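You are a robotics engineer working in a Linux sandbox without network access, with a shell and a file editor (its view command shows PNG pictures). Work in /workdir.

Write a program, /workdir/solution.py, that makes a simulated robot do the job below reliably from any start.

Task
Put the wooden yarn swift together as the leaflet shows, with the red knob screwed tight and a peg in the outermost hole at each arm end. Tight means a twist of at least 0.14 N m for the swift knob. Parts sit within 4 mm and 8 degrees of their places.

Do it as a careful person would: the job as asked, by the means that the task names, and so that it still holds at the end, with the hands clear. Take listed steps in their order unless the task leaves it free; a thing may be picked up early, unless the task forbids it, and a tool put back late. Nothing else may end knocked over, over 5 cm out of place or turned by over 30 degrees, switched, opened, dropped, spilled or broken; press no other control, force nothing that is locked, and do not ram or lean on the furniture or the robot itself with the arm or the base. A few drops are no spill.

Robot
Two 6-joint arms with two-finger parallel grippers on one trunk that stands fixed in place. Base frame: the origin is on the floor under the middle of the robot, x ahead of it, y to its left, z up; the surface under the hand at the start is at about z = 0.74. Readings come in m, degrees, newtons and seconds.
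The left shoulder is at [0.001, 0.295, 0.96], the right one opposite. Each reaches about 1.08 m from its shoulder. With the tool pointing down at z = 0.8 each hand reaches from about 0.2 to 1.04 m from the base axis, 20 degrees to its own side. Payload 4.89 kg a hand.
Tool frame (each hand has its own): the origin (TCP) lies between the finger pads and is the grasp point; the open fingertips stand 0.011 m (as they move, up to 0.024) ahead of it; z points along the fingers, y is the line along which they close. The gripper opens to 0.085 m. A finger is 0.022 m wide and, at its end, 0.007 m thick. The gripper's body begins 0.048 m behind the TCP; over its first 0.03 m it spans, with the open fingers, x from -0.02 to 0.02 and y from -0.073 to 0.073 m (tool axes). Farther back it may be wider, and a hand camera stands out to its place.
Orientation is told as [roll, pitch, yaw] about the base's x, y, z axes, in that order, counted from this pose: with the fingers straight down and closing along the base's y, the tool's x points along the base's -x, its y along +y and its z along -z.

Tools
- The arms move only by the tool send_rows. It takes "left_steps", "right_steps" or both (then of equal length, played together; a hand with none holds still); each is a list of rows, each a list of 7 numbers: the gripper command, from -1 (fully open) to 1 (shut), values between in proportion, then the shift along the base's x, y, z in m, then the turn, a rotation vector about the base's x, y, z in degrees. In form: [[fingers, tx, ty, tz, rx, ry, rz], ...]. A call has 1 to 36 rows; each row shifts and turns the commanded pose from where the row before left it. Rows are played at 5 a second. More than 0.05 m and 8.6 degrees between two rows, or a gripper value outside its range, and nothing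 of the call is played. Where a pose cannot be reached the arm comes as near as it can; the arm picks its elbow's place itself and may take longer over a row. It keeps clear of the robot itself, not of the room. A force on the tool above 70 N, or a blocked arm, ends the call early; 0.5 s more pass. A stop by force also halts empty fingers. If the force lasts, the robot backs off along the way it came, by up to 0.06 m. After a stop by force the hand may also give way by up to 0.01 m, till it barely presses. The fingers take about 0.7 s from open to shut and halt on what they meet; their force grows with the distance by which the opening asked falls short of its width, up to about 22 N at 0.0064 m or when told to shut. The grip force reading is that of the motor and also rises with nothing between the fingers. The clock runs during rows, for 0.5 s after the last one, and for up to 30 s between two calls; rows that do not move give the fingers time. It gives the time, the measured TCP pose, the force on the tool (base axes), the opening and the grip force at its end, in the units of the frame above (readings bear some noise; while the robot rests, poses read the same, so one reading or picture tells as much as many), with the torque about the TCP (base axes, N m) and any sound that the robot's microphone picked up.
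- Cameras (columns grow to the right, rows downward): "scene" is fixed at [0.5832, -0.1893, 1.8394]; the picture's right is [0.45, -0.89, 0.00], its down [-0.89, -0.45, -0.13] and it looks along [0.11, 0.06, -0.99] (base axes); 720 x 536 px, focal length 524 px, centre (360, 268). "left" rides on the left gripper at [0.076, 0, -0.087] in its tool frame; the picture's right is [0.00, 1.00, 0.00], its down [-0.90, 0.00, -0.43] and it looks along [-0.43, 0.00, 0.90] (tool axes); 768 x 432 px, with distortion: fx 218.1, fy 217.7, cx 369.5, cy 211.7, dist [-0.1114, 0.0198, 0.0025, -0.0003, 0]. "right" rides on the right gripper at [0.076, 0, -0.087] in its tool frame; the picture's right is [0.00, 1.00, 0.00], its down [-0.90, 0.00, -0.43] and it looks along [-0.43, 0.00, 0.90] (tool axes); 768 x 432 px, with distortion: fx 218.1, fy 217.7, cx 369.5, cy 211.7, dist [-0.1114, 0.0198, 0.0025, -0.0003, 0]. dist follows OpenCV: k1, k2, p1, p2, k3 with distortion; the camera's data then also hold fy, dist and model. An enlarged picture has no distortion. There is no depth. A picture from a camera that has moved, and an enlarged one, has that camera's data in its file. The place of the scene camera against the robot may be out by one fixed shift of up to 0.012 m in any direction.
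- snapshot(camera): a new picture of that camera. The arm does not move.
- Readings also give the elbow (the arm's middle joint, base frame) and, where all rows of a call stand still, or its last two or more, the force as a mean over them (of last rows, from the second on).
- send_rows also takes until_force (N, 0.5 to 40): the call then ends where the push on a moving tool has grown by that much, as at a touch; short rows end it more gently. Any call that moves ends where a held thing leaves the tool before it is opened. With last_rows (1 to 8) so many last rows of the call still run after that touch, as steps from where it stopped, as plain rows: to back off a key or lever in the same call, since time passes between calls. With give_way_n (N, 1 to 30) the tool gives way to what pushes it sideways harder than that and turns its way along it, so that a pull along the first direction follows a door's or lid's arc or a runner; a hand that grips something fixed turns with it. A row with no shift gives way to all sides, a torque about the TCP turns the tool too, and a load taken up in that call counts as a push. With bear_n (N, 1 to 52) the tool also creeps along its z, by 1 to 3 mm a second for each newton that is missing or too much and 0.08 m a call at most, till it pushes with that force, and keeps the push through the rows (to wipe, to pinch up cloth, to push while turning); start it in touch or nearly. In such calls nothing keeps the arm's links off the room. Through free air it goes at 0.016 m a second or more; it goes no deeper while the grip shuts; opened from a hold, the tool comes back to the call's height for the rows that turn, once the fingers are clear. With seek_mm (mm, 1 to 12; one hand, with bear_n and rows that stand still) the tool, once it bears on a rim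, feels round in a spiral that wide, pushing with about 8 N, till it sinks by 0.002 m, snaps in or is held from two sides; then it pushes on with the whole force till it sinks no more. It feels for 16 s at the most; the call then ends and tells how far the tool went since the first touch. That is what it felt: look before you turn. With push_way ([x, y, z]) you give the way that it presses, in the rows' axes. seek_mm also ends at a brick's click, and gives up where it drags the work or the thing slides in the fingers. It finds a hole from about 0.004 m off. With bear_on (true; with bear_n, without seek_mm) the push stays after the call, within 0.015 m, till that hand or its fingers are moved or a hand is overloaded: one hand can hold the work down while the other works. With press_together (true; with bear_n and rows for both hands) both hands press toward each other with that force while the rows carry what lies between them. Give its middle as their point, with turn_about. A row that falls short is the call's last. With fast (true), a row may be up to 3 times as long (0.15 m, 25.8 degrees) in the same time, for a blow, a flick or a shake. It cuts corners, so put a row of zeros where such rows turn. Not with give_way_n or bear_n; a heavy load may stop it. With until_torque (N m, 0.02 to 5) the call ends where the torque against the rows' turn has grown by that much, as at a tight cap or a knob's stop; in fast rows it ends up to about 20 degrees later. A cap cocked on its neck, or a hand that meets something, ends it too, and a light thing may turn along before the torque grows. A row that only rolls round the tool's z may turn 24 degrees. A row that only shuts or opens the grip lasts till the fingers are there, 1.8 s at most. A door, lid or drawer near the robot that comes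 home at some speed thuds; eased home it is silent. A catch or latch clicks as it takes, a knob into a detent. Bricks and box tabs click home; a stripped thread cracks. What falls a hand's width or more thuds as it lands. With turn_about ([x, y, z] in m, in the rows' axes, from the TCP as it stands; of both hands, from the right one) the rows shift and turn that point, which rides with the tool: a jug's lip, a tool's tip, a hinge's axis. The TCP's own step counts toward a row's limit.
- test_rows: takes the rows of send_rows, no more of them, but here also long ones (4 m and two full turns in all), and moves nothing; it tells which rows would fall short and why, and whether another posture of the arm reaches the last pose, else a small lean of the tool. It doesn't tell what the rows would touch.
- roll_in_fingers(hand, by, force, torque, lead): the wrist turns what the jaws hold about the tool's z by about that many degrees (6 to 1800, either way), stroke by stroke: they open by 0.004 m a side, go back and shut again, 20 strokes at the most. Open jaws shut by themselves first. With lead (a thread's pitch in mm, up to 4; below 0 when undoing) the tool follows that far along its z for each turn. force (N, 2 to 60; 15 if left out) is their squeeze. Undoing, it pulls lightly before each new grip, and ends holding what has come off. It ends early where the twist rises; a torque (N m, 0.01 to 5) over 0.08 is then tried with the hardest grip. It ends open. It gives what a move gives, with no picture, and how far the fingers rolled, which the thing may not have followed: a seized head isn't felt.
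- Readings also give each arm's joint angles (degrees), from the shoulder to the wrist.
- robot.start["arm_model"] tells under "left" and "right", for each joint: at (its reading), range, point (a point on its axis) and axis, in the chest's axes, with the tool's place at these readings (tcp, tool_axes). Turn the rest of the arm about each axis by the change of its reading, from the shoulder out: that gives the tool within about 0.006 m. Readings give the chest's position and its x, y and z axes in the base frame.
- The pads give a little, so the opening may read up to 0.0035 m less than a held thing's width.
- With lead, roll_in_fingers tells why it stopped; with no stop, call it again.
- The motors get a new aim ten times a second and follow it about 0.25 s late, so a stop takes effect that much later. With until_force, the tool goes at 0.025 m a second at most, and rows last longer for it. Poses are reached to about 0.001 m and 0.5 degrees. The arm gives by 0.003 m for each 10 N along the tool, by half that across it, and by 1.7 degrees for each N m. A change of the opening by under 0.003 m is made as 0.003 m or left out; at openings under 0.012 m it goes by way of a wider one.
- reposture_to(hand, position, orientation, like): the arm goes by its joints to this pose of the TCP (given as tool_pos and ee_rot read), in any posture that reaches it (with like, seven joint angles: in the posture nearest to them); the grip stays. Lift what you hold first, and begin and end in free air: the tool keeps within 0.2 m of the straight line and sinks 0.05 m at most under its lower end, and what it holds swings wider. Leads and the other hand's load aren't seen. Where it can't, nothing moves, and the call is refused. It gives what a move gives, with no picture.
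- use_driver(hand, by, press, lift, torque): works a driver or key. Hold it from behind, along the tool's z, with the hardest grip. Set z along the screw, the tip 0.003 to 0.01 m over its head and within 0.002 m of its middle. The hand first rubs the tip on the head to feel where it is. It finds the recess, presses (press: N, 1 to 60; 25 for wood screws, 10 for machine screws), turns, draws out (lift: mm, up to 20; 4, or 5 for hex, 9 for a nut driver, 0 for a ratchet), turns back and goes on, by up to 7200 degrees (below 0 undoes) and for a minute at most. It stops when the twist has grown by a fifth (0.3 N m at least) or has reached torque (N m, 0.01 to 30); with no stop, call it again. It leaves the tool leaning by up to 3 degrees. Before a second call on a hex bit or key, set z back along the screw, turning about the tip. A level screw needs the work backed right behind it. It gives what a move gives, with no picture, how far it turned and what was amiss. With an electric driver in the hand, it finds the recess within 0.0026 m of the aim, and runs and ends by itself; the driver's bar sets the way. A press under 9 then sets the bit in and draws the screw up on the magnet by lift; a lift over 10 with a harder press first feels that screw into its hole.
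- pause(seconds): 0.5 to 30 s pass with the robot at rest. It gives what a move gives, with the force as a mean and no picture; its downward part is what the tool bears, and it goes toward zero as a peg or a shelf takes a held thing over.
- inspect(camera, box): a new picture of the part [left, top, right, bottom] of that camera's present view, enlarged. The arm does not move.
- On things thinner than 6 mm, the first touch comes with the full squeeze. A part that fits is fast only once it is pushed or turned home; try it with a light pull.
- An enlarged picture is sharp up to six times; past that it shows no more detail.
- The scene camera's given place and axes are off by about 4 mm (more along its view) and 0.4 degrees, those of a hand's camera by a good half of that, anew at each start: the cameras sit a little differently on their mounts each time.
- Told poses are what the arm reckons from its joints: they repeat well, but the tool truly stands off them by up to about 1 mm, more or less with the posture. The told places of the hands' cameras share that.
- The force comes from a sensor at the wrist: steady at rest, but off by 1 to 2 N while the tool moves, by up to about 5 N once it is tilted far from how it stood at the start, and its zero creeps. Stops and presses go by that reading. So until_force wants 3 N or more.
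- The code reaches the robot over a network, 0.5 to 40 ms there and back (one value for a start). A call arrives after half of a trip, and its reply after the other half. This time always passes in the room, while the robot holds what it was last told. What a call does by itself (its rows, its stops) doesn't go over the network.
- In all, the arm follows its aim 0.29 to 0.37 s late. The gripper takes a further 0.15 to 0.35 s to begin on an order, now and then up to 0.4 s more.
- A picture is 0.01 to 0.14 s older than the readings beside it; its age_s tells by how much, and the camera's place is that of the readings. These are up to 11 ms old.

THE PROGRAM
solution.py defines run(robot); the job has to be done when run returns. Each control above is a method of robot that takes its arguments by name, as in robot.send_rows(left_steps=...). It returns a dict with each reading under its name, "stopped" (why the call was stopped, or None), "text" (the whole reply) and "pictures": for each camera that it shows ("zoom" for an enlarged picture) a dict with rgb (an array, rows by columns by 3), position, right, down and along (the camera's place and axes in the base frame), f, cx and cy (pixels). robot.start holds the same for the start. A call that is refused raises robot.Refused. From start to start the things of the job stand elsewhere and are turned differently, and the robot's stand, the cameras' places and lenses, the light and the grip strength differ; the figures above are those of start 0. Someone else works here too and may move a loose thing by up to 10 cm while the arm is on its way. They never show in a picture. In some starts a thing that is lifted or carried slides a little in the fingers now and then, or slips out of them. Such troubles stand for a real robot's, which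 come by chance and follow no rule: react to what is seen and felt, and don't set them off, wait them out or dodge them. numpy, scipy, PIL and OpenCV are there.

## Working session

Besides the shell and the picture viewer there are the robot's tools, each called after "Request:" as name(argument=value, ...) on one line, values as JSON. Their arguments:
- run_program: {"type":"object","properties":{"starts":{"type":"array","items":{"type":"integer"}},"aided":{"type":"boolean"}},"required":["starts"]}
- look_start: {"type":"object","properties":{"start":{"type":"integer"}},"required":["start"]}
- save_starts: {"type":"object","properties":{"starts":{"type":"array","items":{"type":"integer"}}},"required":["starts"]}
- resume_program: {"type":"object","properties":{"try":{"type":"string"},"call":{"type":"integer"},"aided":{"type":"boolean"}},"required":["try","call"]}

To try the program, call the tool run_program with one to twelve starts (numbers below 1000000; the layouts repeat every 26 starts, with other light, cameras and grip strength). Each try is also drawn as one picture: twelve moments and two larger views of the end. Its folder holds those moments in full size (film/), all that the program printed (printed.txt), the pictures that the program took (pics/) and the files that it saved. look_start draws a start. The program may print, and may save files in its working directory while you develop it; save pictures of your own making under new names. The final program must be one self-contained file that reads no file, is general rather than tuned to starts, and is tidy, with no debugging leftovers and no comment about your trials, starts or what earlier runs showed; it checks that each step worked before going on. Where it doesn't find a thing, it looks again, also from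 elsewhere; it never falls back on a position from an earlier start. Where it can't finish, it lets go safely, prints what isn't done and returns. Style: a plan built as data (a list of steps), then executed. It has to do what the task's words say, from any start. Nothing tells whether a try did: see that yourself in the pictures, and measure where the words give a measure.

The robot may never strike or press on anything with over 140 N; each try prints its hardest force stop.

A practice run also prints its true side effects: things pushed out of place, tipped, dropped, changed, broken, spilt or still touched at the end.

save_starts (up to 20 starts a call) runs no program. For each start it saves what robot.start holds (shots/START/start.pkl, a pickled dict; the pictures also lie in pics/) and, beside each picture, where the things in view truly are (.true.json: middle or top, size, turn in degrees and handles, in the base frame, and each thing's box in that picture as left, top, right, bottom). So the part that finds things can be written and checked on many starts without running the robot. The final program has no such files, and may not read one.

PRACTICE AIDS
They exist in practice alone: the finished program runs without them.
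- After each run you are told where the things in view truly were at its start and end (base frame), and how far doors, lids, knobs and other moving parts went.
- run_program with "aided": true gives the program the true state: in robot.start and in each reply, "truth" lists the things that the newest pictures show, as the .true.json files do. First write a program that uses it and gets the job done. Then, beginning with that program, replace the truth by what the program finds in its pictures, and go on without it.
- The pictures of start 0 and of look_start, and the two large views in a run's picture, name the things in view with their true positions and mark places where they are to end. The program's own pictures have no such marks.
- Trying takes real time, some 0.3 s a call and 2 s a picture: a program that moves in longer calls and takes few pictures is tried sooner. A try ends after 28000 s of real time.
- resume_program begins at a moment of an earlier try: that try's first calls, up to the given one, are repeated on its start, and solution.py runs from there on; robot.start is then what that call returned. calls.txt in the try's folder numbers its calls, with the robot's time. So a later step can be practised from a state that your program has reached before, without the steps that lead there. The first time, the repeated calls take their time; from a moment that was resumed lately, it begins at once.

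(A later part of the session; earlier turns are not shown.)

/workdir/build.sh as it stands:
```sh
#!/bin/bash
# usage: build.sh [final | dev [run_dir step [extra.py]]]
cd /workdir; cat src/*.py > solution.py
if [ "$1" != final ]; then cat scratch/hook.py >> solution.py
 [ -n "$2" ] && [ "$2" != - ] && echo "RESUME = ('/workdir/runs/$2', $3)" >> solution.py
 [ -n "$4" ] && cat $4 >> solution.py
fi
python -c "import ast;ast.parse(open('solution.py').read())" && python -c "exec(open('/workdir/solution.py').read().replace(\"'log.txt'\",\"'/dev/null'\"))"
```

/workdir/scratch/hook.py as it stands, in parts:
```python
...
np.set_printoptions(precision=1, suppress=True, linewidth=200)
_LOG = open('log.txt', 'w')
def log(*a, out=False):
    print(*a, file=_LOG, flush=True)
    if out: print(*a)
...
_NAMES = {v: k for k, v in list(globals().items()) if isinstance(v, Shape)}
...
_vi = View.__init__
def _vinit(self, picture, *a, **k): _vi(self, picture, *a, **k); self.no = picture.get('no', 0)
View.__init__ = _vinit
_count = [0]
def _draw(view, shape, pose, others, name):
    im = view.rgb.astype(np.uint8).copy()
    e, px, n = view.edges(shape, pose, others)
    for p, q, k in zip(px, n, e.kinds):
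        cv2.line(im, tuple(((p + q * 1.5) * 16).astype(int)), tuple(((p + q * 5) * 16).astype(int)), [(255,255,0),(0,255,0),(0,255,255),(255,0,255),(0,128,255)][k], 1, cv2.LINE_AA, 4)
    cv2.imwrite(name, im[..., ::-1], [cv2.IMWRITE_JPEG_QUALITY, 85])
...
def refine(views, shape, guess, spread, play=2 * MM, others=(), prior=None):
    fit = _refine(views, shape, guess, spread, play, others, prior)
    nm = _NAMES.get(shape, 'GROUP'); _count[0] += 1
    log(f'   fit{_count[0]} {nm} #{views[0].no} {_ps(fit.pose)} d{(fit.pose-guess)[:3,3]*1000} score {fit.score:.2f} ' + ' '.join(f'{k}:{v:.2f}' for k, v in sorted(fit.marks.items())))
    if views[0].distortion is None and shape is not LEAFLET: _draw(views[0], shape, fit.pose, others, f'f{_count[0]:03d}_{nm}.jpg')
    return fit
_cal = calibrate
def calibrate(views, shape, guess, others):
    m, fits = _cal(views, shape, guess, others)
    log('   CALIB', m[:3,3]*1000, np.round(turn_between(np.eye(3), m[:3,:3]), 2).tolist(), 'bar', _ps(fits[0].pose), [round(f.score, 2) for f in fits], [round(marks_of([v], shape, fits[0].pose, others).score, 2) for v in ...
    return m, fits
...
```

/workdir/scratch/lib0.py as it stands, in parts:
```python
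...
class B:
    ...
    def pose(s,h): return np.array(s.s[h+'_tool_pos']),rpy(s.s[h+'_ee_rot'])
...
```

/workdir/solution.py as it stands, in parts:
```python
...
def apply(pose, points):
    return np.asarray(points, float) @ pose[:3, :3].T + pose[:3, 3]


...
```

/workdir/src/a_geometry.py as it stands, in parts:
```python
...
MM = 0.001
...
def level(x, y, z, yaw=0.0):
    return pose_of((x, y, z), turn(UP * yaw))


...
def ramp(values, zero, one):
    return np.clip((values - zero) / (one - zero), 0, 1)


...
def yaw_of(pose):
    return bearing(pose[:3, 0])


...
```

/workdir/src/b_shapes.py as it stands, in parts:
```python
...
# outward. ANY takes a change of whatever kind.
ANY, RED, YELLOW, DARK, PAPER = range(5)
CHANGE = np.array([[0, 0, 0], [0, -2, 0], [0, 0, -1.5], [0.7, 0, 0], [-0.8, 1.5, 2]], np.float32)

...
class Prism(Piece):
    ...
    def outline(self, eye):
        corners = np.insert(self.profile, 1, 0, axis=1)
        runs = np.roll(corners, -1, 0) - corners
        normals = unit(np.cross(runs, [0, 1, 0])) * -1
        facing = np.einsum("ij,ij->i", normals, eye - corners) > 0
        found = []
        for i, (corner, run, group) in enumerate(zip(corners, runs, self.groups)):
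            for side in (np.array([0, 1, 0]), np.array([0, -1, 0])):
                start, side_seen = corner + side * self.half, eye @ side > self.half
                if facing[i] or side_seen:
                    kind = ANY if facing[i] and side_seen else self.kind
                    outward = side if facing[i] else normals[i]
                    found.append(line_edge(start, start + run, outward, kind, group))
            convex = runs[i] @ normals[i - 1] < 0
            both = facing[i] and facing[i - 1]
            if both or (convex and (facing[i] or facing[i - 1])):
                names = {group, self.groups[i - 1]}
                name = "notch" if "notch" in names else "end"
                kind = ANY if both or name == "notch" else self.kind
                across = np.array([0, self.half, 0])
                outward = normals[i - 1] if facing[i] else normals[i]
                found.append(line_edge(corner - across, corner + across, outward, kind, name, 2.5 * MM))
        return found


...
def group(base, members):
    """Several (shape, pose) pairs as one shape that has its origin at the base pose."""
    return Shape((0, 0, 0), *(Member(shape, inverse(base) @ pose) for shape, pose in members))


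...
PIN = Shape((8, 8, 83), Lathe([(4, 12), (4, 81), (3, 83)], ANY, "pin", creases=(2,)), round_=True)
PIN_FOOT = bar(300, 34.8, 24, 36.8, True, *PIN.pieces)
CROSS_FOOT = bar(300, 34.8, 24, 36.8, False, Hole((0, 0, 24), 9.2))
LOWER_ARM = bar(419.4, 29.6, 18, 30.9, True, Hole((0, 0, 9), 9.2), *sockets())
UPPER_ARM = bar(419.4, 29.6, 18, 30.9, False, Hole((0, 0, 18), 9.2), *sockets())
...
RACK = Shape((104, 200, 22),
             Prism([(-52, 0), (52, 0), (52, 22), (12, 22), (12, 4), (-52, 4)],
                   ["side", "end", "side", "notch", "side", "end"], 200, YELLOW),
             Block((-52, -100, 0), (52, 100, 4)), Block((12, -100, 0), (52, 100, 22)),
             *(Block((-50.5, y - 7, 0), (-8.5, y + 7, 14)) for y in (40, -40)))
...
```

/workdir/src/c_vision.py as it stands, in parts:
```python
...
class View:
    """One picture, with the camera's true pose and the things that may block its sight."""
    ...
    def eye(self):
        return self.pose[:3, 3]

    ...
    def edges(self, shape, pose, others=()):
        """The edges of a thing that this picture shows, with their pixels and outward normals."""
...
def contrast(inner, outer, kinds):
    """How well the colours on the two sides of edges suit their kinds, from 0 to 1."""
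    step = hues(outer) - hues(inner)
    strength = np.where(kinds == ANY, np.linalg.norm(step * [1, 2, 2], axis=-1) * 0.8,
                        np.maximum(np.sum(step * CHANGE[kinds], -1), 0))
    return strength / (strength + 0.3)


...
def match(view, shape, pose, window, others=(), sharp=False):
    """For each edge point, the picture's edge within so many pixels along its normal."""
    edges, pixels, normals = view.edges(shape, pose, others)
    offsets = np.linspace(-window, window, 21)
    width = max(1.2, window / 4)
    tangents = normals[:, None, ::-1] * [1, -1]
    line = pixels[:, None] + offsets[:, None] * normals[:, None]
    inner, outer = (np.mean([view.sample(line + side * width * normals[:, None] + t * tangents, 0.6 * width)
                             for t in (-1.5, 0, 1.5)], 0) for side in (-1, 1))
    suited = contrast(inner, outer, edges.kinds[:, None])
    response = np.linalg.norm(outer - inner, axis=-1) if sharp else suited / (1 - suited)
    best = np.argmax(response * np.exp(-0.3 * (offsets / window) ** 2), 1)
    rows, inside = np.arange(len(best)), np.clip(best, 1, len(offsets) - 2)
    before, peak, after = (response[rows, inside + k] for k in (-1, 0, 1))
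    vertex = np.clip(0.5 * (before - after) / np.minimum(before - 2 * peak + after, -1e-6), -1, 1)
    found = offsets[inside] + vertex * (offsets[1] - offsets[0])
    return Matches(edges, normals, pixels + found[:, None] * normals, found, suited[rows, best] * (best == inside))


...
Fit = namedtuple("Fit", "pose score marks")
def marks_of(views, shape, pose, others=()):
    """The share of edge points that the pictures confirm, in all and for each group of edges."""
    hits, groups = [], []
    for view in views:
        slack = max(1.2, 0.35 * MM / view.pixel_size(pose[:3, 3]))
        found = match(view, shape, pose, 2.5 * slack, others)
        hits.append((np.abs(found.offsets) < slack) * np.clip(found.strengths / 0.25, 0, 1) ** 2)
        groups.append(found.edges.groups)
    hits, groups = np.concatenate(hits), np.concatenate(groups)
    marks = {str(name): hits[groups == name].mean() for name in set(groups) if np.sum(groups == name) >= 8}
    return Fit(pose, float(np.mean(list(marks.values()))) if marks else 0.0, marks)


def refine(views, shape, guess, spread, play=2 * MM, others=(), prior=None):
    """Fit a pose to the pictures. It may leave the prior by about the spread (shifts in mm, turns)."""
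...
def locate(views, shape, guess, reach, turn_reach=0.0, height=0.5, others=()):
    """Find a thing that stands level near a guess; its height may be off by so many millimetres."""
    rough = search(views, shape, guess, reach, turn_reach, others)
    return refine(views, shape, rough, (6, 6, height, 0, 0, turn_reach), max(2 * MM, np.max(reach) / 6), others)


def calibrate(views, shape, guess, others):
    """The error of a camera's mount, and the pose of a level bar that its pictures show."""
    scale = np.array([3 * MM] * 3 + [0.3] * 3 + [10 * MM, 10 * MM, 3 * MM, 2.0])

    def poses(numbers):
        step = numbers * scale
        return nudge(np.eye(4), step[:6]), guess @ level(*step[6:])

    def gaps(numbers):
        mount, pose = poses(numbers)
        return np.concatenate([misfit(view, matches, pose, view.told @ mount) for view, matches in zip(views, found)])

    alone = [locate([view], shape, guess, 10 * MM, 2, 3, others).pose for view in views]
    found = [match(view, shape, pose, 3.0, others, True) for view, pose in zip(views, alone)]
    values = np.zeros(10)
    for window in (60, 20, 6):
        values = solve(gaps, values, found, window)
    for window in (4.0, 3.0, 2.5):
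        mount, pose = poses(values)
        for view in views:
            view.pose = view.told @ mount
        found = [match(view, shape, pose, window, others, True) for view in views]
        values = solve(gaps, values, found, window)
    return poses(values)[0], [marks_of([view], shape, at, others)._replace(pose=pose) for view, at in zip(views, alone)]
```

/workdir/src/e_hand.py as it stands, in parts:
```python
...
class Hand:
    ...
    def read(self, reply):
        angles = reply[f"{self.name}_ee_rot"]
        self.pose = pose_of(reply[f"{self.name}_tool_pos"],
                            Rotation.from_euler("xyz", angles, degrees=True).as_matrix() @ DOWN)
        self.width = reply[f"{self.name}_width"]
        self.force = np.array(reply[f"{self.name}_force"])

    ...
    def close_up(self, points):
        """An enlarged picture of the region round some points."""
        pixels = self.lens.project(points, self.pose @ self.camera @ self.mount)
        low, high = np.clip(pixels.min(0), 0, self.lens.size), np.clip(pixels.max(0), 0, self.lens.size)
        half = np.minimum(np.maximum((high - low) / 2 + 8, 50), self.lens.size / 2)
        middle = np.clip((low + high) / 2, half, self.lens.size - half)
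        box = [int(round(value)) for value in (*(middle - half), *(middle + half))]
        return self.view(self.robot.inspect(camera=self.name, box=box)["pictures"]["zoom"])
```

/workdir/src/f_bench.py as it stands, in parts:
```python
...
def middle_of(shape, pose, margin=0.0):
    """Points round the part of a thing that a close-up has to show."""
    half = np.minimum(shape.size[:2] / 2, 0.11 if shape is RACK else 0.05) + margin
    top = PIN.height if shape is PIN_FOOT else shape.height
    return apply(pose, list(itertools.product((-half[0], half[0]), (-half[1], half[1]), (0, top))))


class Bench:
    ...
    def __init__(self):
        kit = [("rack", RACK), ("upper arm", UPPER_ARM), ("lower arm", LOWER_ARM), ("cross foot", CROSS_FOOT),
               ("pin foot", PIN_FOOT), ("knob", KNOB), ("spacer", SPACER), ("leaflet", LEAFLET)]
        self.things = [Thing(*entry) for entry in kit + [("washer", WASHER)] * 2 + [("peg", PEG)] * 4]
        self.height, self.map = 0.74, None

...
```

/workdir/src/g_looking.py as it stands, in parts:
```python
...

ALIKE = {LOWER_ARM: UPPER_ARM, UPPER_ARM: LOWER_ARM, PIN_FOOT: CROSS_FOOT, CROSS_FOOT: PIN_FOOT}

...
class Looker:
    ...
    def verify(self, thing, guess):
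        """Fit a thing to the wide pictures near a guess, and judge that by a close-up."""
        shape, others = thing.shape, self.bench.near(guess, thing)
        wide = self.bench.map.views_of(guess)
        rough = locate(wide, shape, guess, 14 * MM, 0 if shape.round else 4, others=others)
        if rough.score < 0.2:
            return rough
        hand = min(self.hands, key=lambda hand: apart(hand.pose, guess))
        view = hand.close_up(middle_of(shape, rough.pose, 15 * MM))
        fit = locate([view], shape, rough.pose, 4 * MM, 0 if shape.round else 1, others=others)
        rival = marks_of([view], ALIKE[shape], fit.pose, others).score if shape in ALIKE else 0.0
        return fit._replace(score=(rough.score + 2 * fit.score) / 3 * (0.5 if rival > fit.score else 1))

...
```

```bash
cd /workdir; wc -l solution.py src/*; cut -c1-200 runs/011_start4/log.txt | grep -v "^#.*send" | head -60; ls runs/011_start4 | head -50 | tr '\n' ' '
```

```text
  1610 solution.py
   106 src/a_geometry.py
   316 src/b_shapes.py
   232 src/c_vision.py
   100 src/d_map.py
   136 src/e_hand.py
   208 src/f_bench.py
   177 src/g_looking.py
   214 src/h_steps.py
    31 src/i_plan.py
  3130 total
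== 0 find the parts (call 0, t 0, real 0)
#3 snapshot left 
#4 snapshot right 
   fit1 LEAFLET #3 [1047.9 -157.3  742.5] yaw 0.1 sl 0.0 d[-0.5  0.2  2.5] score 1.00 body:1.00
   fit2 LEAFLET #0 [1052.8 -169.5  740.7] yaw 0.5 sl 0.0 d[-0.6 -0.4  0.7] score 1.00 body:1.00
   fit3 RACK #4 [ 767.3 -483.4  740. ] yaw -10.3 sl 0.0 d[-1.3 -0.4  0. ] score 0.80 end:0.83 notch:0.55 side:1.00
#5 inspect right [256, 91, 400, 194]
   fit4 RACK #5 [ 769.5 -482.1  740. ] yaw -10.2 sl 0.0 d[1.6 0.3 0. ] score 0.52 end:0.25 notch:0.82 side:0.50
   fit5 UPPER_ARM #4 [ 632.7 -347.9  740. ] yaw 96.9 sl 0.0 d[0.1 1.1 0. ] score 0.59 end:0.55 hole:0.62 side:0.70 sockets:0.50
#6 inspect right [350, 18, 450, 118]
   fit6 UPPER_ARM #6 [ 632.8 -346.2  740.1] yaw 96.8 sl 0.0 d[-0.2 -0.1  0. ] score 0.37 hole:0.17 side:0.48 sockets:0.45
   fit7 UPPER_ARM #3 [637.5 116.3 740.1] yaw 88.8 sl 0.0 d[-0.  -0.2  0.1] score 0.71 end:1.00 hole:0.54 side:0.75 sockets:0.54
#7 inspect left [305, 20, 405, 120]
   fit8 UPPER_ARM #7 [638.  118.  740.1] yaw 88.8 sl 0.0 d[0.  0.3 0. ] score 0.52 hole:0.46 side:0.52 sockets:0.59
   fit9 UPPER_ARM #4 [ 908.7 -245.9  740. ] yaw 148.9 sl 0.0 d[-0.3 -1.1 -0. ] score 0.30 end:0.40 hole:0.05 notch:0.54 side:0.39 sockets:0.11
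#8 inspect right [386, 153, 486, 253]
   fit10 UPPER_ARM #8 [ 909.  -245.1  740. ] yaw 149.3 sl 0.0 d[ 0.1 -0.3  0. ] score 0.25 hole:0.07 notch:0.47 side:0.37 sockets:0.09
   fit11 LOWER_ARM #4 [ 632.7 -347.3  740. ] yaw 96.9 sl 0.0 d[-1.3  0.   0. ] score 0.58 end:0.50 hole:0.75 notch:0.39 side:0.72 sockets:0.52
#9 inspect right [350, 18, 450, 118]
   fit12 LOWER_ARM #9 [ 632.9 -346.3  740.1] yaw 96.8 sl 0.0 d[-0.2  0.1  0. ] score 0.41 hole:0.42 notch:0.33 side:0.41 sockets:0.47
   fit13 LOWER_ARM #4 [ 909.2 -245.1  740. ] yaw 149.3 sl 0.0 d[-1.  -2.3 -0. ] score 0.27 end:0.40 hole:0.02 notch:0.41 side:0.42 sockets:0.11
#10 inspect right [386, 153, 486, 253]
   fit14 LOWER_ARM #10 [ 912. -247.  740.] yaw 149.2 sl 0.0 d[-0.5 -0.5 -0. ] score 0.19 hole:0.03 notch:0.27 side:0.37 sockets:0.11
   fit15 LOWER_ARM #3 [984.6  34.9 740. ] yaw 72.1 sl 0.0 d[0.4 0.3 0. ] score 0.31 end:0.01 hole:1.00 notch:0.21 side:0.17 sockets:0.16
#11 inspect left [278, 179, 378, 279]
   fit16 LOWER_ARM #11 [986.3  35.4 740. ] yaw 72.9 sl 0.0 d[0.4 0.3 0. ] score 0.26 end:0.00 hole:1.00 notch:0.10 side:0.11 sockets:0.07
   fit17 CROSS_FOOT #3 [972.1  38.4 740. ] yaw 76.3 sl 0.0 d[-0.2 -1.   0. ] score 0.98 end:1.00 hole:1.00 notch:1.00 side:0.94
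#12 inspect left [279, 176, 379, 276]
   fit18 CROSS_FOOT #12 [973.2  39.2 740.1] yaw 76.2 sl 0.0 d[-0.1  0.5  0. ] score 0.62 end:0.03 hole:1.00 notch:0.78 side:0.67
   fit19 PIN_FOOT #4 [ 860.7 -215.   740. ] yaw 149.1 sl 0.0 d[-0.4 -0.4  0. ] score 0.77 end:0.95 notch:0.74 pin:0.44 side:0.94
#13 inspect right [411, 144, 511, 244]
   fit20 PIN_FOOT #13 [ 862.1 -213.5  740.1] yaw 149.0 sl 0.0 d[-0. -0.  0.] score 0.69 end:0.53 notch:0.73 pin:0.72 side:0.80
   fit21 KNOB #3 [836.6 192.6 740. ] yaw 0.0 sl 0.0 d[-0.4  0.1 -0. ] score 0.80 body:0.80
#14 inspect left [345, 127, 445, 227]
   fit22 KNOB #14 [837.4 193.5 740. ] yaw 0.0 sl 0.0 d[-0.2 -0.1 -0. ] score 0.73 body:0.73
   fit23 SPACER #3 [774.9 101.4 740. ] yaw 0.0 sl 0.0 d[-0.1 -0.4  0. ] score 0.92 body:0.83 hole:1.00
#15 inspect left [299, 98, 399, 198]
   fit24 SPACER #15 [775.8 102.2 740. ] yaw 0.0 sl 0.0 d[-0.  -0.1  0. ] score 0.84 body:0.85 hole:0.83
== 1 check the cameras (call 15, t 5.3, real 23)
#18 inspect left [311, 129, 428, 229]
#20 inspect left [301, 131, 434, 286]
#22 inspect left [289, 151, 448, 251]
#24 inspect left [320, 135, 420, 290]
#26 inspect left [288, 169, 454, 270]
   fit25 UPPER_ARM #18 [638.9 116.2 743.5] yaw 88.8 sl 0.0 d[-0.6  1.5  3.5] score 0.65 hole:0.11 notch:0.61 side:0.90 sockets:1.00
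   fit26 UPPER_ARM #20 [639.7 115.2 744.7] yaw 88.8 sl 0.0 d[0.1 0.6 4.6] score 0.54 hole:0.29 side:0.80
   fit27 UPPER_ARM #22 [638.3 127.7 743.8] yaw 88.7 sl 0.0 d[-4.1  0.6  3.7] score 0.50 hole:0.31 notch:0.44 side:0.77
   fit28 UPPER_ARM #24 [637.1 115.1 744.5] yaw 88.7 sl 0.0 d[0.  0.4 4.4] score 0.54 hole:0.39 side:0.68
   fit29 UPPER_ARM #26 [639.5 116.8 745.6] yaw 88.8 sl 0.0 d[-0.1  0.5  5.5] score 0.55 hole:0.33 side:0.76
   CALIB [-1.2  0.4  2.7] [0.22, -0.1, -0.05] bar [638.6 115.3 742.5] yaw 88.8 sl 0.0 [0.13, 0.2, 0.22, 0.06, 0.05] [0.64, 0.41, 0.54, 0.57, 0.54]
Traceback (most recent call last):
  File "solution.py", line 1606, in run
    action(w, *details)
    ~~~~~~^^^^^^^^^^^^^
  File "solution.py", line 1247, in check_cameras
    raise Trouble(f"the {thing.name} did not show well enough to check the {hand.name} camera")
<run_path>.Trouble: the upper arm did not show well enough to check the left camera

calls.txt f004_RACK.jpg f006_UPPER_ARM.jpg f008_UPPER_ARM.jpg f010_UPPER_ARM.jpg f012_LOWER_ARM.jpg f014_LOWER_ARM.jpg f016_LOWER_ARM.jpg f018_CROSS_FOOT.jpg f020_PIN_FOOT.jpg f022_KNOB.jpg f024_SPACER.jpg f025_UPPER_ARM.jpg f026_UPPER_ARM.jpg f027_UPPER_ARM.jpg f028_UPPER_ARM.jpg f029_UPPER_ARM.jpg film film.png log.txt pics printed.txt solution.py start.pkl state0.pkl state1.pkl 
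```

```bash
cd /workdir; cat > scratch/m.py <<'EOF'
import sys,glob,cv2,numpy as np
# m.py run cols size fitnumbers...
run,cols,size=sys.argv[1],int(sys.argv[2]),int(sys.argv[3]); ims=[]
for a in sys.argv[4:]:
    f=(glob.glob(f'/workdir/runs/{run}/f{int(a):03d}_*.jpg') if a.isdigit() else glob.glob(f'/workdir/runs/{run}/{a}'))[0]
    im=cv2.imread(f); k=size/max(im.shape[:2]); im=cv2.resize(im,None,fx=k,fy=k,interpolation=cv2.INTER_AREA)
    cv2.putText(im,f.split('/')[-1][:-4],(4,16),0,0.55,(255,255,0),1,cv2.LINE_AA); ims.append(im)
h=max(i.shape[0] for i in ims); w=max(i.shape[1] for i in ims)
W=np.zeros((h*((len(ims)+cols-1)//cols),w*cols,3),np.uint8)
for k,i in enumerate(ims): W[k//cols*h:k//cols*h+i.shape[0],k%cols*w:k%cols*w+i.shape[1]]=i
cv2.imwrite('/workdir/scratch/a.png',W)
EOF
python scratch/m.py 011_start4 3 600 4 6 8 18 25 27; ls runs/011_start4/pics | head -8; python -c "
from PIL import Image;import glob
print([Image.open(f).size for f in sorted(glob.glob('/workdir/runs/011_start4/pics/*.png'))])"
```

```text
000_left.json
000_left.png
000_right.json
000_right.png
000_scene.json
000_scene.png
004_left.json
004_left.png
[(768, 432), (768, 432), (720, 536), (768, 432), (768, 432), (768, 435), (768, 435), (768, 435), (768, 435), (768, 435), (768, 435), (768, 435), (768, 435), (768, 435), (768, 435), (768, 435), (768, 435), (768, 435), (768, 435), (768, 435), (768, 435)]
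```

View /workdir/scratch/a.png

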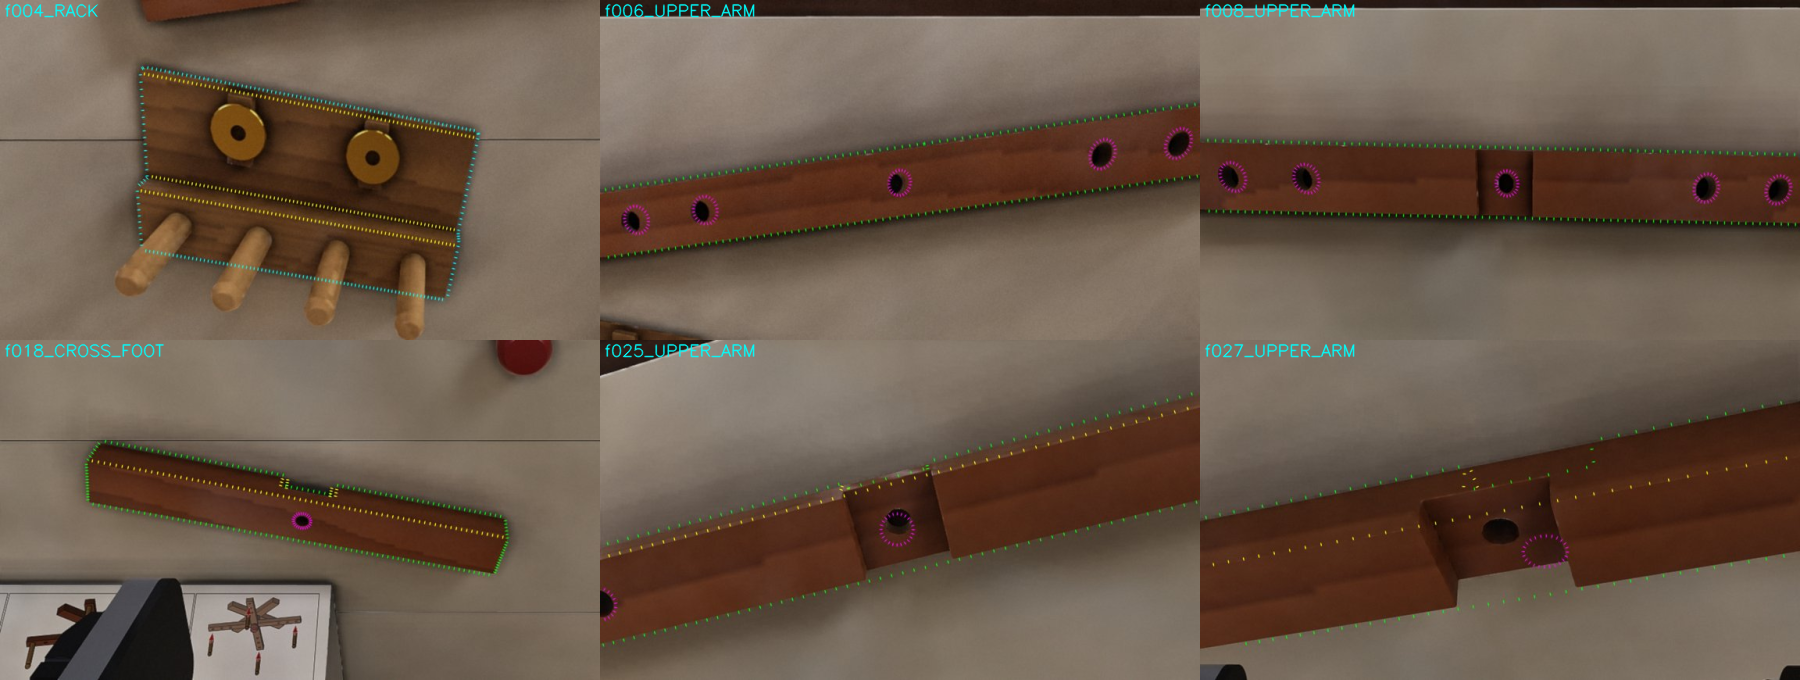

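```bash
cd /workdir; python - <<'EOF'
p='src/b_shapes.py'; s=open(p).read()
s=s.replace('''                name = "notch" if "notch" in names else "end"
                kind = ANY if both or name == "notch" else self.kind''','''                name = "end" if "notch" not in names else "lip" if corner[2] == corners[:, 2].max() else "notch"
                kind = self.kind if name == "end" and not both else ANY''')
open(p,'w').write(s)
p='src/e_hand.py'; s=open(p).read()
s=s.replace('''np.maximum((high - low) / 2 + 8, 50)''','''np.maximum((high - low) / 2 + 6, (64, 36))''')
open(p,'w').write(s)
p='src/g_looking.py'; s=open(p).read()
s=s.replace('''ALIKE = {LOWER_ARM: UPPER_ARM, UPPER_ARM: LOWER_ARM, PIN_FOOT: CROSS_FOOT, CROSS_FOOT: PIN_FOOT}''','''# The bar of the same size that has its notch on top.
NOTCHED = {LOWER_ARM: LOWER_ARM, UPPER_ARM: LOWER_ARM, PIN_FOOT: PIN_FOOT, CROSS_FOOT: PIN_FOOT}''')
s=s.replace('''        rough = locate(wide, shape, guess, 14 * MM, 0 if shape.round else 4, others=others)
        if rough.score < 0.2:''','''        rough = locate(wide, shape, guess, 14 * MM, 0 if shape.round else 4, 3, others)
        if rough.score < 0.2:''')
s=s.replace('''        fit = locate([view], shape, rough.pose, 4 * MM, 0 if shape.round else 1, others=others)
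        rival = marks_of([view], ALIKE[shape], fit.pose, others).score if shape in ALIKE else 0.0
        return fit._replace(score=(rough.score + 2 * fit.score) / 3 * (0.5 if rival > fit.score else 1))''','''        fit = locate([view], shape, rough.pose, 4 * MM, 0 if shape.round else 1, 3, others)
        score = (rough.score + 2 * fit.score) / 3
        if shape in NOTCHED:
            lips = marks_of([view], NOTCHED[shape], fit.pose, others).marks.get("lip", 0.0)
            score *= 1 - 0.5 * (ramp(lips, 0.5, 0.2) if shape is NOTCHED[shape] else ramp(lips, 0.2, 0.5))
        return Fit(level(*fit.pose[:2, 3], self.bench.height, yaw_of(fit.pose)), score, fit.marks)''')
open(p,'w').write(s)
p='src/c_vision.py'; s=open(p).read()
s=s.replace('''[marks_of([view], shape, at, others)._replace(pose=pose) for view, at in zip(views, alone)]''','''[marks_of([view], shape, pose, others) for view in views]''')
open(p,'w').write(s)
p='src/f_bench.py'; s=open(p).read()
s=s.replace('''("upper arm", UPPER_ARM), ("lower arm", LOWER_ARM), ("cross foot", CROSS_FOOT),''','''("lower arm", LOWER_ARM), ("upper arm", UPPER_ARM), ("cross foot", CROSS_FOOT),''')
open(p,'w').write(s)
p='scratch/hook.py'; s=open(p).read()
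s=s.replace(''', [round(marks_of([v], shape, fits[0].pose, others).score, 2) for v in views], out=True)''',''', out=True)''')
s=s.replace('''_cal = calibrate''','''_mo = marks_of
def marks_of(views, shape, pose, others=()):
    fit = _mo(views, shape, pose, others)
    if sys._getframe(1).f_code.co_name == 'verify': log('   LIPS', round(fit.marks.get('lip', -1), 2))
    return fit
_cal = calibrate''')
open(p,'w').write(s)
EOF
./build.sh dev
```

```text
(no output)
```

Request:
run_program(starts=[4])

```text
start 4: the program ran to its end; ended at 104 s after 53 calls; force stops 0; side effects: none; picture: runs/012_start4/film.png
truly, at the start (base frame, m): 
truly, at the end (base frame, m): 
== 0 find the parts (call 0, t 0, real 0)
== 1 check the cameras (call 12, t 5.3, real 21)
   CALIB [-1.6 -0.1  2.9] [0.17, 0.0, -0.01] bar [638.7 114.9 741.7] yaw 88.8 sl 0.0 [0.84, 0.77, 0.91, 0.7, 0.71]
   CALIB [-1.5 -2.8  5.7] [-0.17, -0.0, 0.0] bar [ 634.7 -350.2  739.7] yaw 96.8 sl 0.0 [0.87, 0.67, 0.88, 0.69, 0.67]
== 2 make room (call 34, t 67.4, real 64)
== 3 set out the foot with the pin (call 34, t 67.4, real 64)
== 4 lay the cross foot over it (call 50, t 93.7, real 86)
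Traceback (most recent call last):
  File "solution.py", line 1615, in run
    action(w, *details)
    ~~~~~~^^^^^^^^^^^^^
  File "solution.py", line 1490, in put_on
    hand = self.take_for(seat)
  File "solution.py", line 1384, in take_for
    self.take(*way)
    ~~~~~~~~~^^^^^^
  File "solution.py", line 1324, in take
    raise Trouble(f"the {thing.name} is not where it was")
<run_path>.Trouble: the cross foot is not where it was
```

```bash
cd /workdir; grep LIPS runs/012_start4/log.txt | tr '\n' ' '; sed -n '/== 1/,$p' runs/012_start4/log.txt | cut -c1-210 | grep -v "^#.*inspect" | head -64
```

```text
   LIPS 0.18    LIPS 0.5    LIPS 0.17    LIPS 0.08    LIPS 0.81 == 1 check the cameras (call 12, t 5.3, real 21)
#13 t16.1 send r 12r d[-220.4 -279.8  -46.7]  -> [ 499.4 -680.2 1050.3] [0.0, -0.3, -0.1] w85.1 F[0.5, 0.2, 0.2] T[-0.02, 0.08, 0.0]  
#14 t18.5 send l 9r d[ -81.7  -22.9 -188.2]  -> [637.4 116.2 908.4] [-0.2, 0.1, -15.8] w85.1 F[-0.1, -0.3, 0.4] T[0.04, -0.03, 0.0]  
#16 t23.5 send l 21r d[-15.3 -21.3 -85.1]  -> [623.   94.1 823. ] [0.1, 21.9, -125.7] w85.1 F[-1.4, 0.3, 1.0] T[-0.08, -0.14, -0.04]  
#18 t28.4 send l 21r d[-9.9 28.4  0. ]  -> [612.7 122.7 823.2] [0.2, -21.7, -15.9] w85.1 F[0.8, -1.2, 0.4] T[0.19, 0.12, 0.03]  
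#20 t33.3 send l 21r d[23.3 19.   0. ]  -> [636.1 141.8 823.1] [-0.1, 21.8, 94.1] w85.1 F[0.5, -0.6, -1.5] T[-0.01, 0.04, -0.05]  
#22 t38.9 send l 24r d[ 30.8 -34.3 -12.9]  -> [666.3 107.8 810.9] [0.2, 30.1, -15.7] w85.1 F[-1.6, 0.6, -0.8] T[-0.07, -0.11, 0.0]  
   fit19 LOWER_ARM #15 [638.9 116.5 744.2] yaw 88.8 sl 0.0 d[-0.7  0.5  4.2] score 0.81 hole:0.75 lip:0.73 notch:0.81 side:0.95
   fit20 LOWER_ARM #17 [639.7 113.4 744. ] yaw 88.8 sl 0.0 d[ 0.2 -0.1  4. ] score 0.79 hole:0.42 lip:0.86 notch:0.93 side:0.93
   fit21 LOWER_ARM #19 [638.  116.7 743.6] yaw 88.8 sl 0.0 d[-3.3  0.7  3.6] score 0.91 hole:1.00 lip:1.00 notch:0.76 side:0.88
   fit22 LOWER_ARM #21 [637.  115.3 743.4] yaw 88.6 sl 0.0 d[-0.1  0.1  3.4] score 0.71 hole:0.42 lip:0.91 notch:0.70 side:0.82
   fit23 LOWER_ARM #23 [639.8 116.3 743.7] yaw 88.8 sl 0.0 d[0.2 0.3 3.7] score 0.60 hole:0.42 lip:0.50 notch:0.89 side:0.59
   CALIB [-1.6 -0.1  2.9] [0.17, 0.0, -0.01] bar [638.7 114.9 741.7] yaw 88.8 sl 0.0 [0.84, 0.77, 0.91, 0.7, 0.71]
#24 t43.8 send l 16r d[-166.8  411.3  240. ]  -> [ 499.2  519.5 1051. ] [0.0, 0.0, 0.0] w85.1 F[-0.2, -0.4, -0.3] T[0.06, -0.04, -0.01]  
#25 t47.0 send r 13r d[ 133.4  331.5 -142. ]  -> [ 632.8 -349.   907.7] [-0.1, 0.0, -6.1] w85.1 F[0.0, -0.2, 0.6] T[0.02, -0.01, 0.0]  
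#27 t52.0 send r 21r d[-11.6 -23.5 -85.1]  -> [ 620.6 -372.4  822.8] [0.1, 21.7, -116.3] w85.1 F[0.4, -0.1, 0.0] T[0.01, 0.09, 0.03]  
#29 t56.9 send r 21r d[-14.5  26.4   0. ]  -> [ 605.4 -345.4  822.6] [0.1, -22.1, -6.4] w85.1 F[0.0, 1.2, 0.8] T[-0.19, 0.01, -0.06]  
#31 t61.9 send r 21r d[19.8 22.6  0. ]  -> [ 625.9 -323.4  823. ] [-0.2, 21.8, 103.5] w85.1 F[-0.2, 0.4, 1.2] T[-0.01, -0.09, 0.02]  
#33 t67.4 send r 24r d[ 36.  -28.8 -12.9]  -> [ 661.9 -351.3  811.2] [0.1, 29.9, -6.3] w85.1 F[0.4, -1.8, -1.0] T[0.28, 0.17, -0.08]  
   fit24 UPPER_ARM #26 [ 634.7 -348.7  744.5] yaw 96.8 sl 0.0 d[-1.3  0.3  4.5] score 0.82 hole:0.70 notch:0.83 side:0.91
   fit25 UPPER_ARM #28 [ 635.  -351.   744.9] yaw 96.9 sl 0.0 d[0.3 0.7 4.9] score 0.67 hole:0.33 side:1.00
   fit26 UPPER_ARM #30 [ 633.  -348.4  744.5] yaw 96.8 sl 0.0 d[-4.6  0.4  4.5] score 0.91 hole:1.00 notch:0.93 side:0.79
   fit27 UPPER_ARM #32 [ 632.8 -349.7  745. ] yaw 96.8 sl 0.0 d[ 0.2 -0.3  5. ] score 0.67 hole:0.33 side:1.00
   fit28 UPPER_ARM #34 [ 637.6 -349.2  745.5] yaw 96.8 sl 0.0 d[-0.  -0.4  5.5] score 0.69 hole:0.38 side:1.00
   CALIB [-1.5 -2.8  5.7] [-0.17, -0.0, 0.0] bar [ 634.7 -350.2  739.7] yaw 96.8 sl 0.0 [0.87, 0.67, 0.88, 0.69, 0.67]
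== 2 make room (call 34, t 67.4, real 64)
== 3 set out the foot with the pin (call 34, t 67.4, real 64)
   GRIP 0.0s ('right', 'pin foot', 'cost', 0.0, np.float64(0.1), 'open', 49, '[ 890.4 -232.8  766.1] yaw 149.1 sl 0.0')
#35 t72.0 send r 13r d[227.1 118.9   1.2]  -> [ 888.5 -232.5  812.4] [0.0, -0.3, -30.9] w49.1 F[0.2, -0.1, 0.6] T[0.02, 0.03, 0.0]  
   fit29 PIN_FOOT #36 [ 860.  -217.8  739.5] yaw 149.2 sl 0.0 d[ 0.3  0.2 -0.5] score 0.82 end:0.38 lip:0.82 notch:1.00 pin:0.91 side:0.99
#37 t73.6 send r 3r d[ -0.3  -2.8 -10.5]  -> [ 888.5 -235.   801.7] [-0.1, -0.2, -30.9] w49.1 F[-0.1, -0.4, 0.1] T[0.06, 0.0, 0.01]  
#38 t76.1 send r 9r d[  0.   0. -35.] {'until_force': 5} -> [ 888.3 -235.1  766.7] [-0.1, -0.3, -30.9] w49.1 F[0.0, -0.1, 0.4] T[0.02, 0.01, 0.02]  
#39 t77.1 send r 2r d[0. 0. 0.]  -> [ 888.3 -235.1  766.8] [-0.1, -0.3, -30.9] w49.1 F[-0.1, -0.4, 0.6] T[0.06, -0.01, 0.01]  
#40 t78.1 send r 2r d[ 1.8 -0.6 -1.2]  -> [ 890.1 -236.1  765.4] [-0.1, -0.2, -30.9] w49.1 F[-0.1, 0.0, 0.3] T[0.0, 0.0, 0.01]  
#41 t79.2 send r 2r d[-0.   0.4  0.2]  -> [ 890.2 -236.1  765.6] [-0.1, -0.3, -30.9] w49.1 F[-0.1, 0.0, 0.2] T[0.0, 0.01, 0.0]  
#42 t81.2 send r 1r d[0. 0. 0.]  -> [ 890.4 -235.3  765.4] [-0.1, -0.3, -30.9] w36.0 F[-0.8, 0.3, 1.3] T[-0.01, 0.03, 0.05]  
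#43 t82.7 send r 4r d[ 0.  0. 15.]  -> [ 890.9 -235.3  781. ] [-0.1, 0.0, -31.0] w36.0 F[0.1, 0.0, -2.0] T[-0.02, -0.03, -0.01]  
#44 t85.6 send r 11r d[-90.1 122.9   2.2]  -> [ 799.4 -112.4  782.6] [0.2, 0.1, -59.9] w36.0 F[0.4, 0.1, -1.4] T[-0.07, 0.04, 0.02]  
   fit30 PIN_FOOT #45 [781.3 -82.1 756.9] yaw -59.8 sl 0.2 d[-0.3  0.2  0.5] score 0.88 lip:0.82 notch:0.98 pin:0.78 side:0.95
   HOLD True [35.3 -0.1 25.6] [-0.1 -0.1 -0.1]
#46 t86.9 send r 3r d[ 0.3 -0.2 -0.5]  -> [ 800.2 -112.8  781.9] [0.2, 0.1, -59.9] w36.0 F[0.1, 0.1, -1.3] T[-0.08, 0.0, 0.01]  
#47 t90.4 send r 14r d[  0.   0. -20.] {'until_force': 4.0} -> [ 800.2 -112.2  765.6] [0.1, -0.1, -59.9] w36.0 F[0.1, 0.3, 0.9] T[-0.17, -0.02, -0.01] stopped in row 14 (right hand): the force on the tool chang
#48 t91.7 send r 1r d[0. 0. 0.]  -> [ 800.2 -112.2  765.6] [0.1, -0.1, -59.9] w49.1 F[0.2, -0.2, 0.5] T[0.03, 0.03, 0.0]  
#49 t93.7 send r 7r d[ 0.  0. 45.]  -> [ 799.9 -112.3  810.6] [0.1, -0.1, -59.9] w49.1 F[0.3, 0.1, -0.3] T[0.0, 0.05, -0.01]  
   fit31 PIN_FOOT #50 [781.8 -81.7 740.3] yaw -59.7 sl 0.0 d[-0.2 -0.1 -0.4] score 0.60 end:0.00 lip:0.54 notch:0.73 pin:0.89 side:0.84
== 4 lay the cross foot over it (call 50, t 93.7, real 86)
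   GRIP 0.1s ('left', 'cross foot', 'cost', 4.5, np.float64(0.6), 'open', 55, '[970.9  76.2 773. ] yaw -103.6 sl 20.0')
#51 t98.8 send r 20r d[-300.2 -567.8  239.4]  -> [ 499.1 -680.7 1050.9] [-0.2, 0.0, -0.4] w49.1 F[0.2, 0.2, -0.2] T[-0.02, 0.04, -0.01]  
#52 t103.9 send l 20r d[ 470.9 -443.8 -232. ]  -> [969.2  75.9 818.9] [-20.0, 0.1, 76.5] w55.3 F[0.1, -0.1, 0.0] T[0.01, 0.01, 0.0]  
   fit32 CROSS_FOOT #53 [970.9  38.6 740.1] yaw 75.4 sl 0.0 d[ 0.1 -0.5  0.1] score 0.39 hole:0.67 notch:0.19 side:0.31
Traceback (most recent call last):
  File "solution.py", line 1615, in run
    action(w, *details)
    ~~~~~~^^^^^^^^^^^^^
  File "solution.py", line 1490, in put_on
    hand = self.take_for(seat)
  File "solution.py", line 1384, in take_for
    self.take(*way)
    ~~~~~~~~~^^^^^^
  File "solution.py", line 1324, in take
    raise Trouble(f"the {thing.name} is not where it was")
<run_path>.Trouble: the cross foot is not where it was
```

```bash
cd /workdir; python scratch/m.py 012_start4 2 768 32 31 30 28
```

```text
(no output)
```

View /workdir/scratch/a.png

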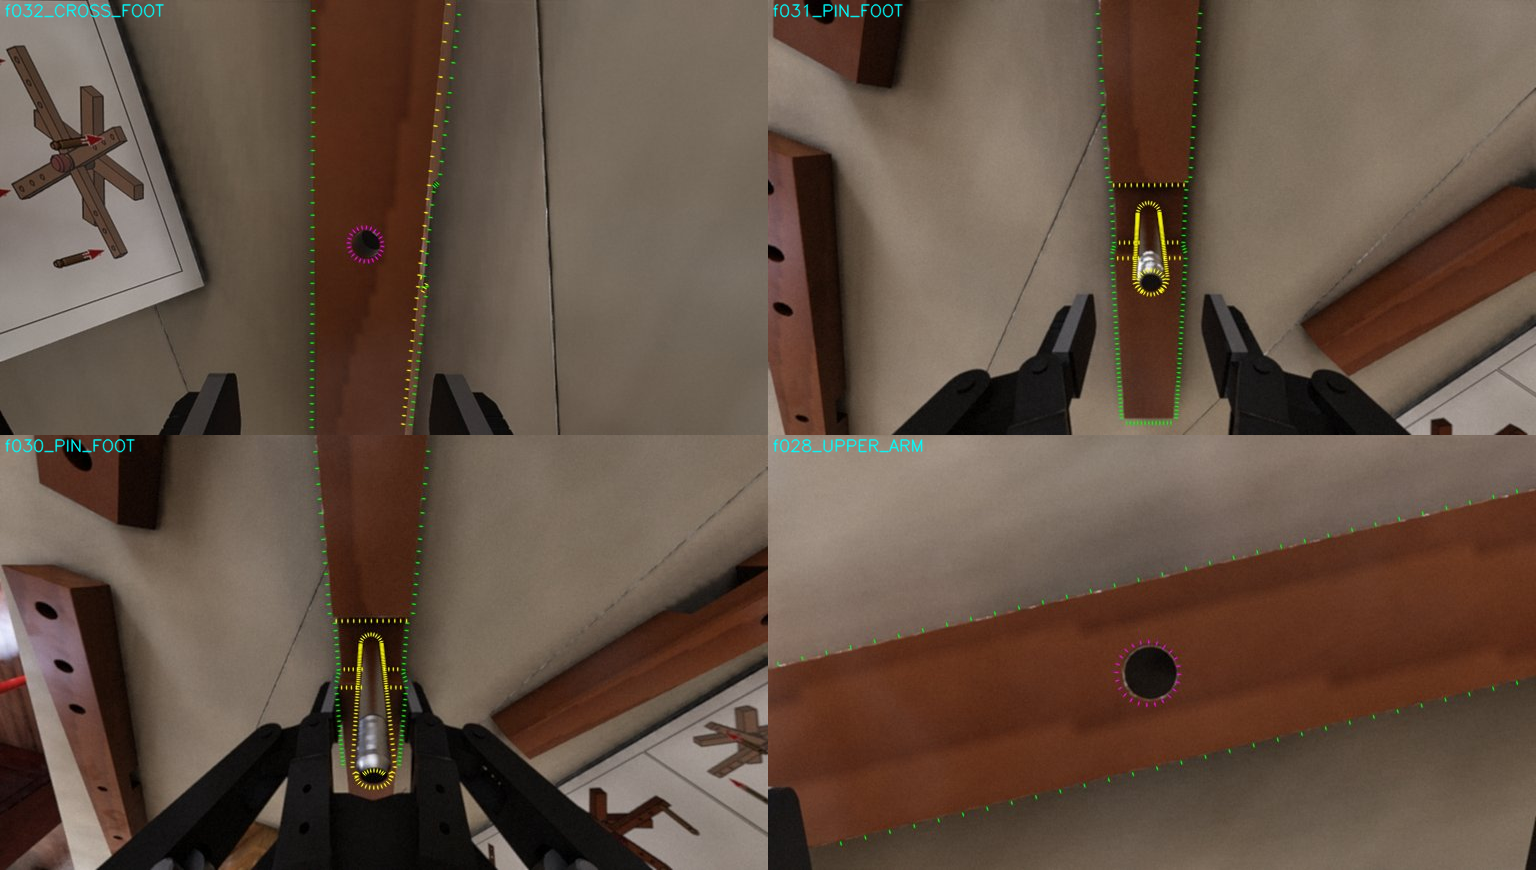

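```bash
cd /workdir; python - <<'EOF'
p='src/b_shapes.py'; s=open(p).read()
s=s.replace('''ANY, RED, YELLOW, DARK, PAPER = range(5)
CHANGE = np.array([[0, 0, 0], [0, -2, 0], [0, 0, -1.5], [0.7, 0, 0], [-0.8, 1.5, 2]], np.float32)''','''ANY, RED, YELLOW, HOLE, PAPER = range(5)
CHANGE = np.array([[0, 0, 0], [0, -2, 0], [0, 0, -1.5], [0.3, 1.4, 0], [-0.8, 1.5, 2]], np.float32)''')
s=s.replace('DARK','HOLE')
open(p,'w').write(s)
p='src/c_vision.py'; s=open(p).read()
s=s.replace('DARK','HOLE')
s=s.replace('''    suited = contrast(inner, outer, edges.kinds[:, None])
    response = np.linalg.norm(outer - inner, axis=-1) if sharp else suited / (1 - suited)
''','''    kinds = edges.kinds[:, None]
    suited = contrast(inner, outer, kinds * 0 + ANY if sharp else kinds)
    response = suited / (1 - suited)
    if sharp:
        step = outer - inner
        response = np.where(kinds == HOLE, step @ (1.07, -0.93, 0.07), np.linalg.norm(step, axis=-1))
''')
s=s.replace('''        found = match(view, shape, pose, 2.5 * slack, others)
        hits.append((np.abs(found.offsets) < slack) * np.clip(found.strengths / 0.25, 0, 1) ** 2)
        groups.append(found.edges.groups)''','''        both = [match(view, shape, pose, 2.5 * slack, others, sharp) for sharp in (False, True)]
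        hits.append(np.max([(np.abs(m.offsets) < slack) * ramp(m.strengths, 0.1, 0.28) for m in both], 0))
        groups.append(both[0].edges.groups)''')
open(p,'w').write(s)
p='src/f_bench.py'; s=open(p).read()
s=s.replace('''0.11 if shape is RACK else 0.05) + margin
    top = PIN.height if shape is PIN_FOOT else shape.height
    return apply(pose, list(itertools.product((-half[0], half[0]), (-half[1], half[1]), (0, top))))''','''0.11 if shape is RACK else 0.03) + margin
    return apply(pose, list(itertools.product((-half[0], half[0]), (-half[1], half[1]), (0, shape.height))))''')
open(p,'w').write(s)
p='scratch/hook.py'; s=open(p).read()
s=s.replace('''def _vinit(self, picture, *a, **k): _vi(self, picture, *a, **k); self.no = picture.get('no', 0)''','''def _vinit(self, picture, *a, **k):
    _vi(self, picture, *a, **k); self.no = picture.get('no', 0)
    self.meta = {k: v for k, v in picture.items() if k != 'rgb'}; self.meta['sum'] = int(np.asarray(picture['rgb']).astype(np.int64).sum())
_gs = gripper_shape
def gripper_shape(w):
    s = _gs(w); s.w = w; return s
def _enc(sh): return _NAMES.get(sh) or (('grip', sh.w) if hasattr(sh, 'w') else [(_enc(m.shape), m.pose) for m in sh.pieces])
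_REC = open('fits.pkl', 'wb')''')
s=s.replace('''    nm = _NAMES.get(shape, 'GROUP'); _count[0] += 1
''','''    nm = _NAMES.get(shape, 'GROUP'); _count[0] += 1
    fr = sys._getframe(1); loc = fr.f_locals if fr.f_code.co_name == 'locate' else None
    pickle.dump(dict(n=_count[0], caller=(fr.f_back if loc else fr).f_code.co_name, views=[(v.meta, v.pose, [(_enc(a), b) for a, b in v.blockers]) for v in views], shape=_enc(shape), guess=guess, spread=spread, play=play,
        others=[(_enc(a), b) for a, b in others], prior=prior, fit=tuple(fit), locate={k: loc[k] for k in ('guess', 'reach', 'turn_reach', 'height')} if loc else None), _REC); _REC.flush()
''')
s=s.replace("'log.txt', 'w')","'log.txt', 'w')")
open(p,'w').write(s)
p='build.sh'; s=open(p).read()
s=s[:s.index('python -c')]+'mkdir -p /tmp/b; cd /tmp/b; python /workdir/solution.py\n'
open(p,'w').write(s)
EOF
cat >> scratch/dev.py <<'EOF'
def dec(e):
    if isinstance(e,str): return globals()[e]
    if isinstance(e,tuple): return gripper_shape(e[1])
    return group(np.eye(4),[(dec(a),b) for a,b in e])
_idx={}
def rgb_of(run,total):
    if run not in _idx:
        _idx[run]={int(np.array(Image.open(f).convert('RGB')).astype(np.int64).sum()):f for f in glob.glob(f'/workdir/runs/{run}/pics/*.png')}
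    return np.array(Image.open(_idx[run][total]).convert('RGB'))
def records(run):
    f=open(f'/workdir/runs/{run}/fits.pkl','rb')
    while True:
        try: r=pickle.load(f)
        except EOFError: return
        r['run']=run; yield r
def load(r):
    vs=[]
    for meta,pose,bl in r['views']:
        v=View({**meta,'rgb':rgb_of(r['run'],meta['sum'])}); v.pose=pose; v.blockers=[(dec(a),b) for a,b in bl]; vs.append(v)
    return vs,dec(r['shape']),[(dec(a),b) for a,b in r['others']]
def replay(r):
    vs,sh,ot=load(r); L=r['locate']
    return (locate(vs,sh,L['guess'],L['reach'],L['turn_reach'],L['height'],ot) if L else refine(vs,sh,r['guess'],r['spread'],r['play'],ot,r['prior'])),vs,sh,ot
EOF
./build.sh dev 012_start4 4
```

```text
(no output)
```

Request:
resume_program(try="runs/012_start4", call=50)

```text
start 4: the program ran to its end; ended at 115 s after 10 calls; force stops 0; side effects: none; picture: runs/013_start4/film.png
truly, at the start (base frame, m): 
truly, at the end (base frame, m): 
== 4 lay the cross foot over it (call 50, t 0, real 0)
Traceback (most recent call last):
  File "solution.py", line 1628, in run
    action(w, *details)
    ~~~~~~^^^^^^^^^^^^^
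  File "solution.py", line 1493, in put_on
    hand = self.take_for(seat)
  File "solution.py", line 1387, in take_for
    self.take(*way)
    ~~~~~~~~~^^^^^^
  File "solution.py", line 1337, in take
    raise Trouble(f"the fingers did not close on the {thing.name} as they should")
<run_path>.Trouble: the fingers did not close on the cross foot as they should
```

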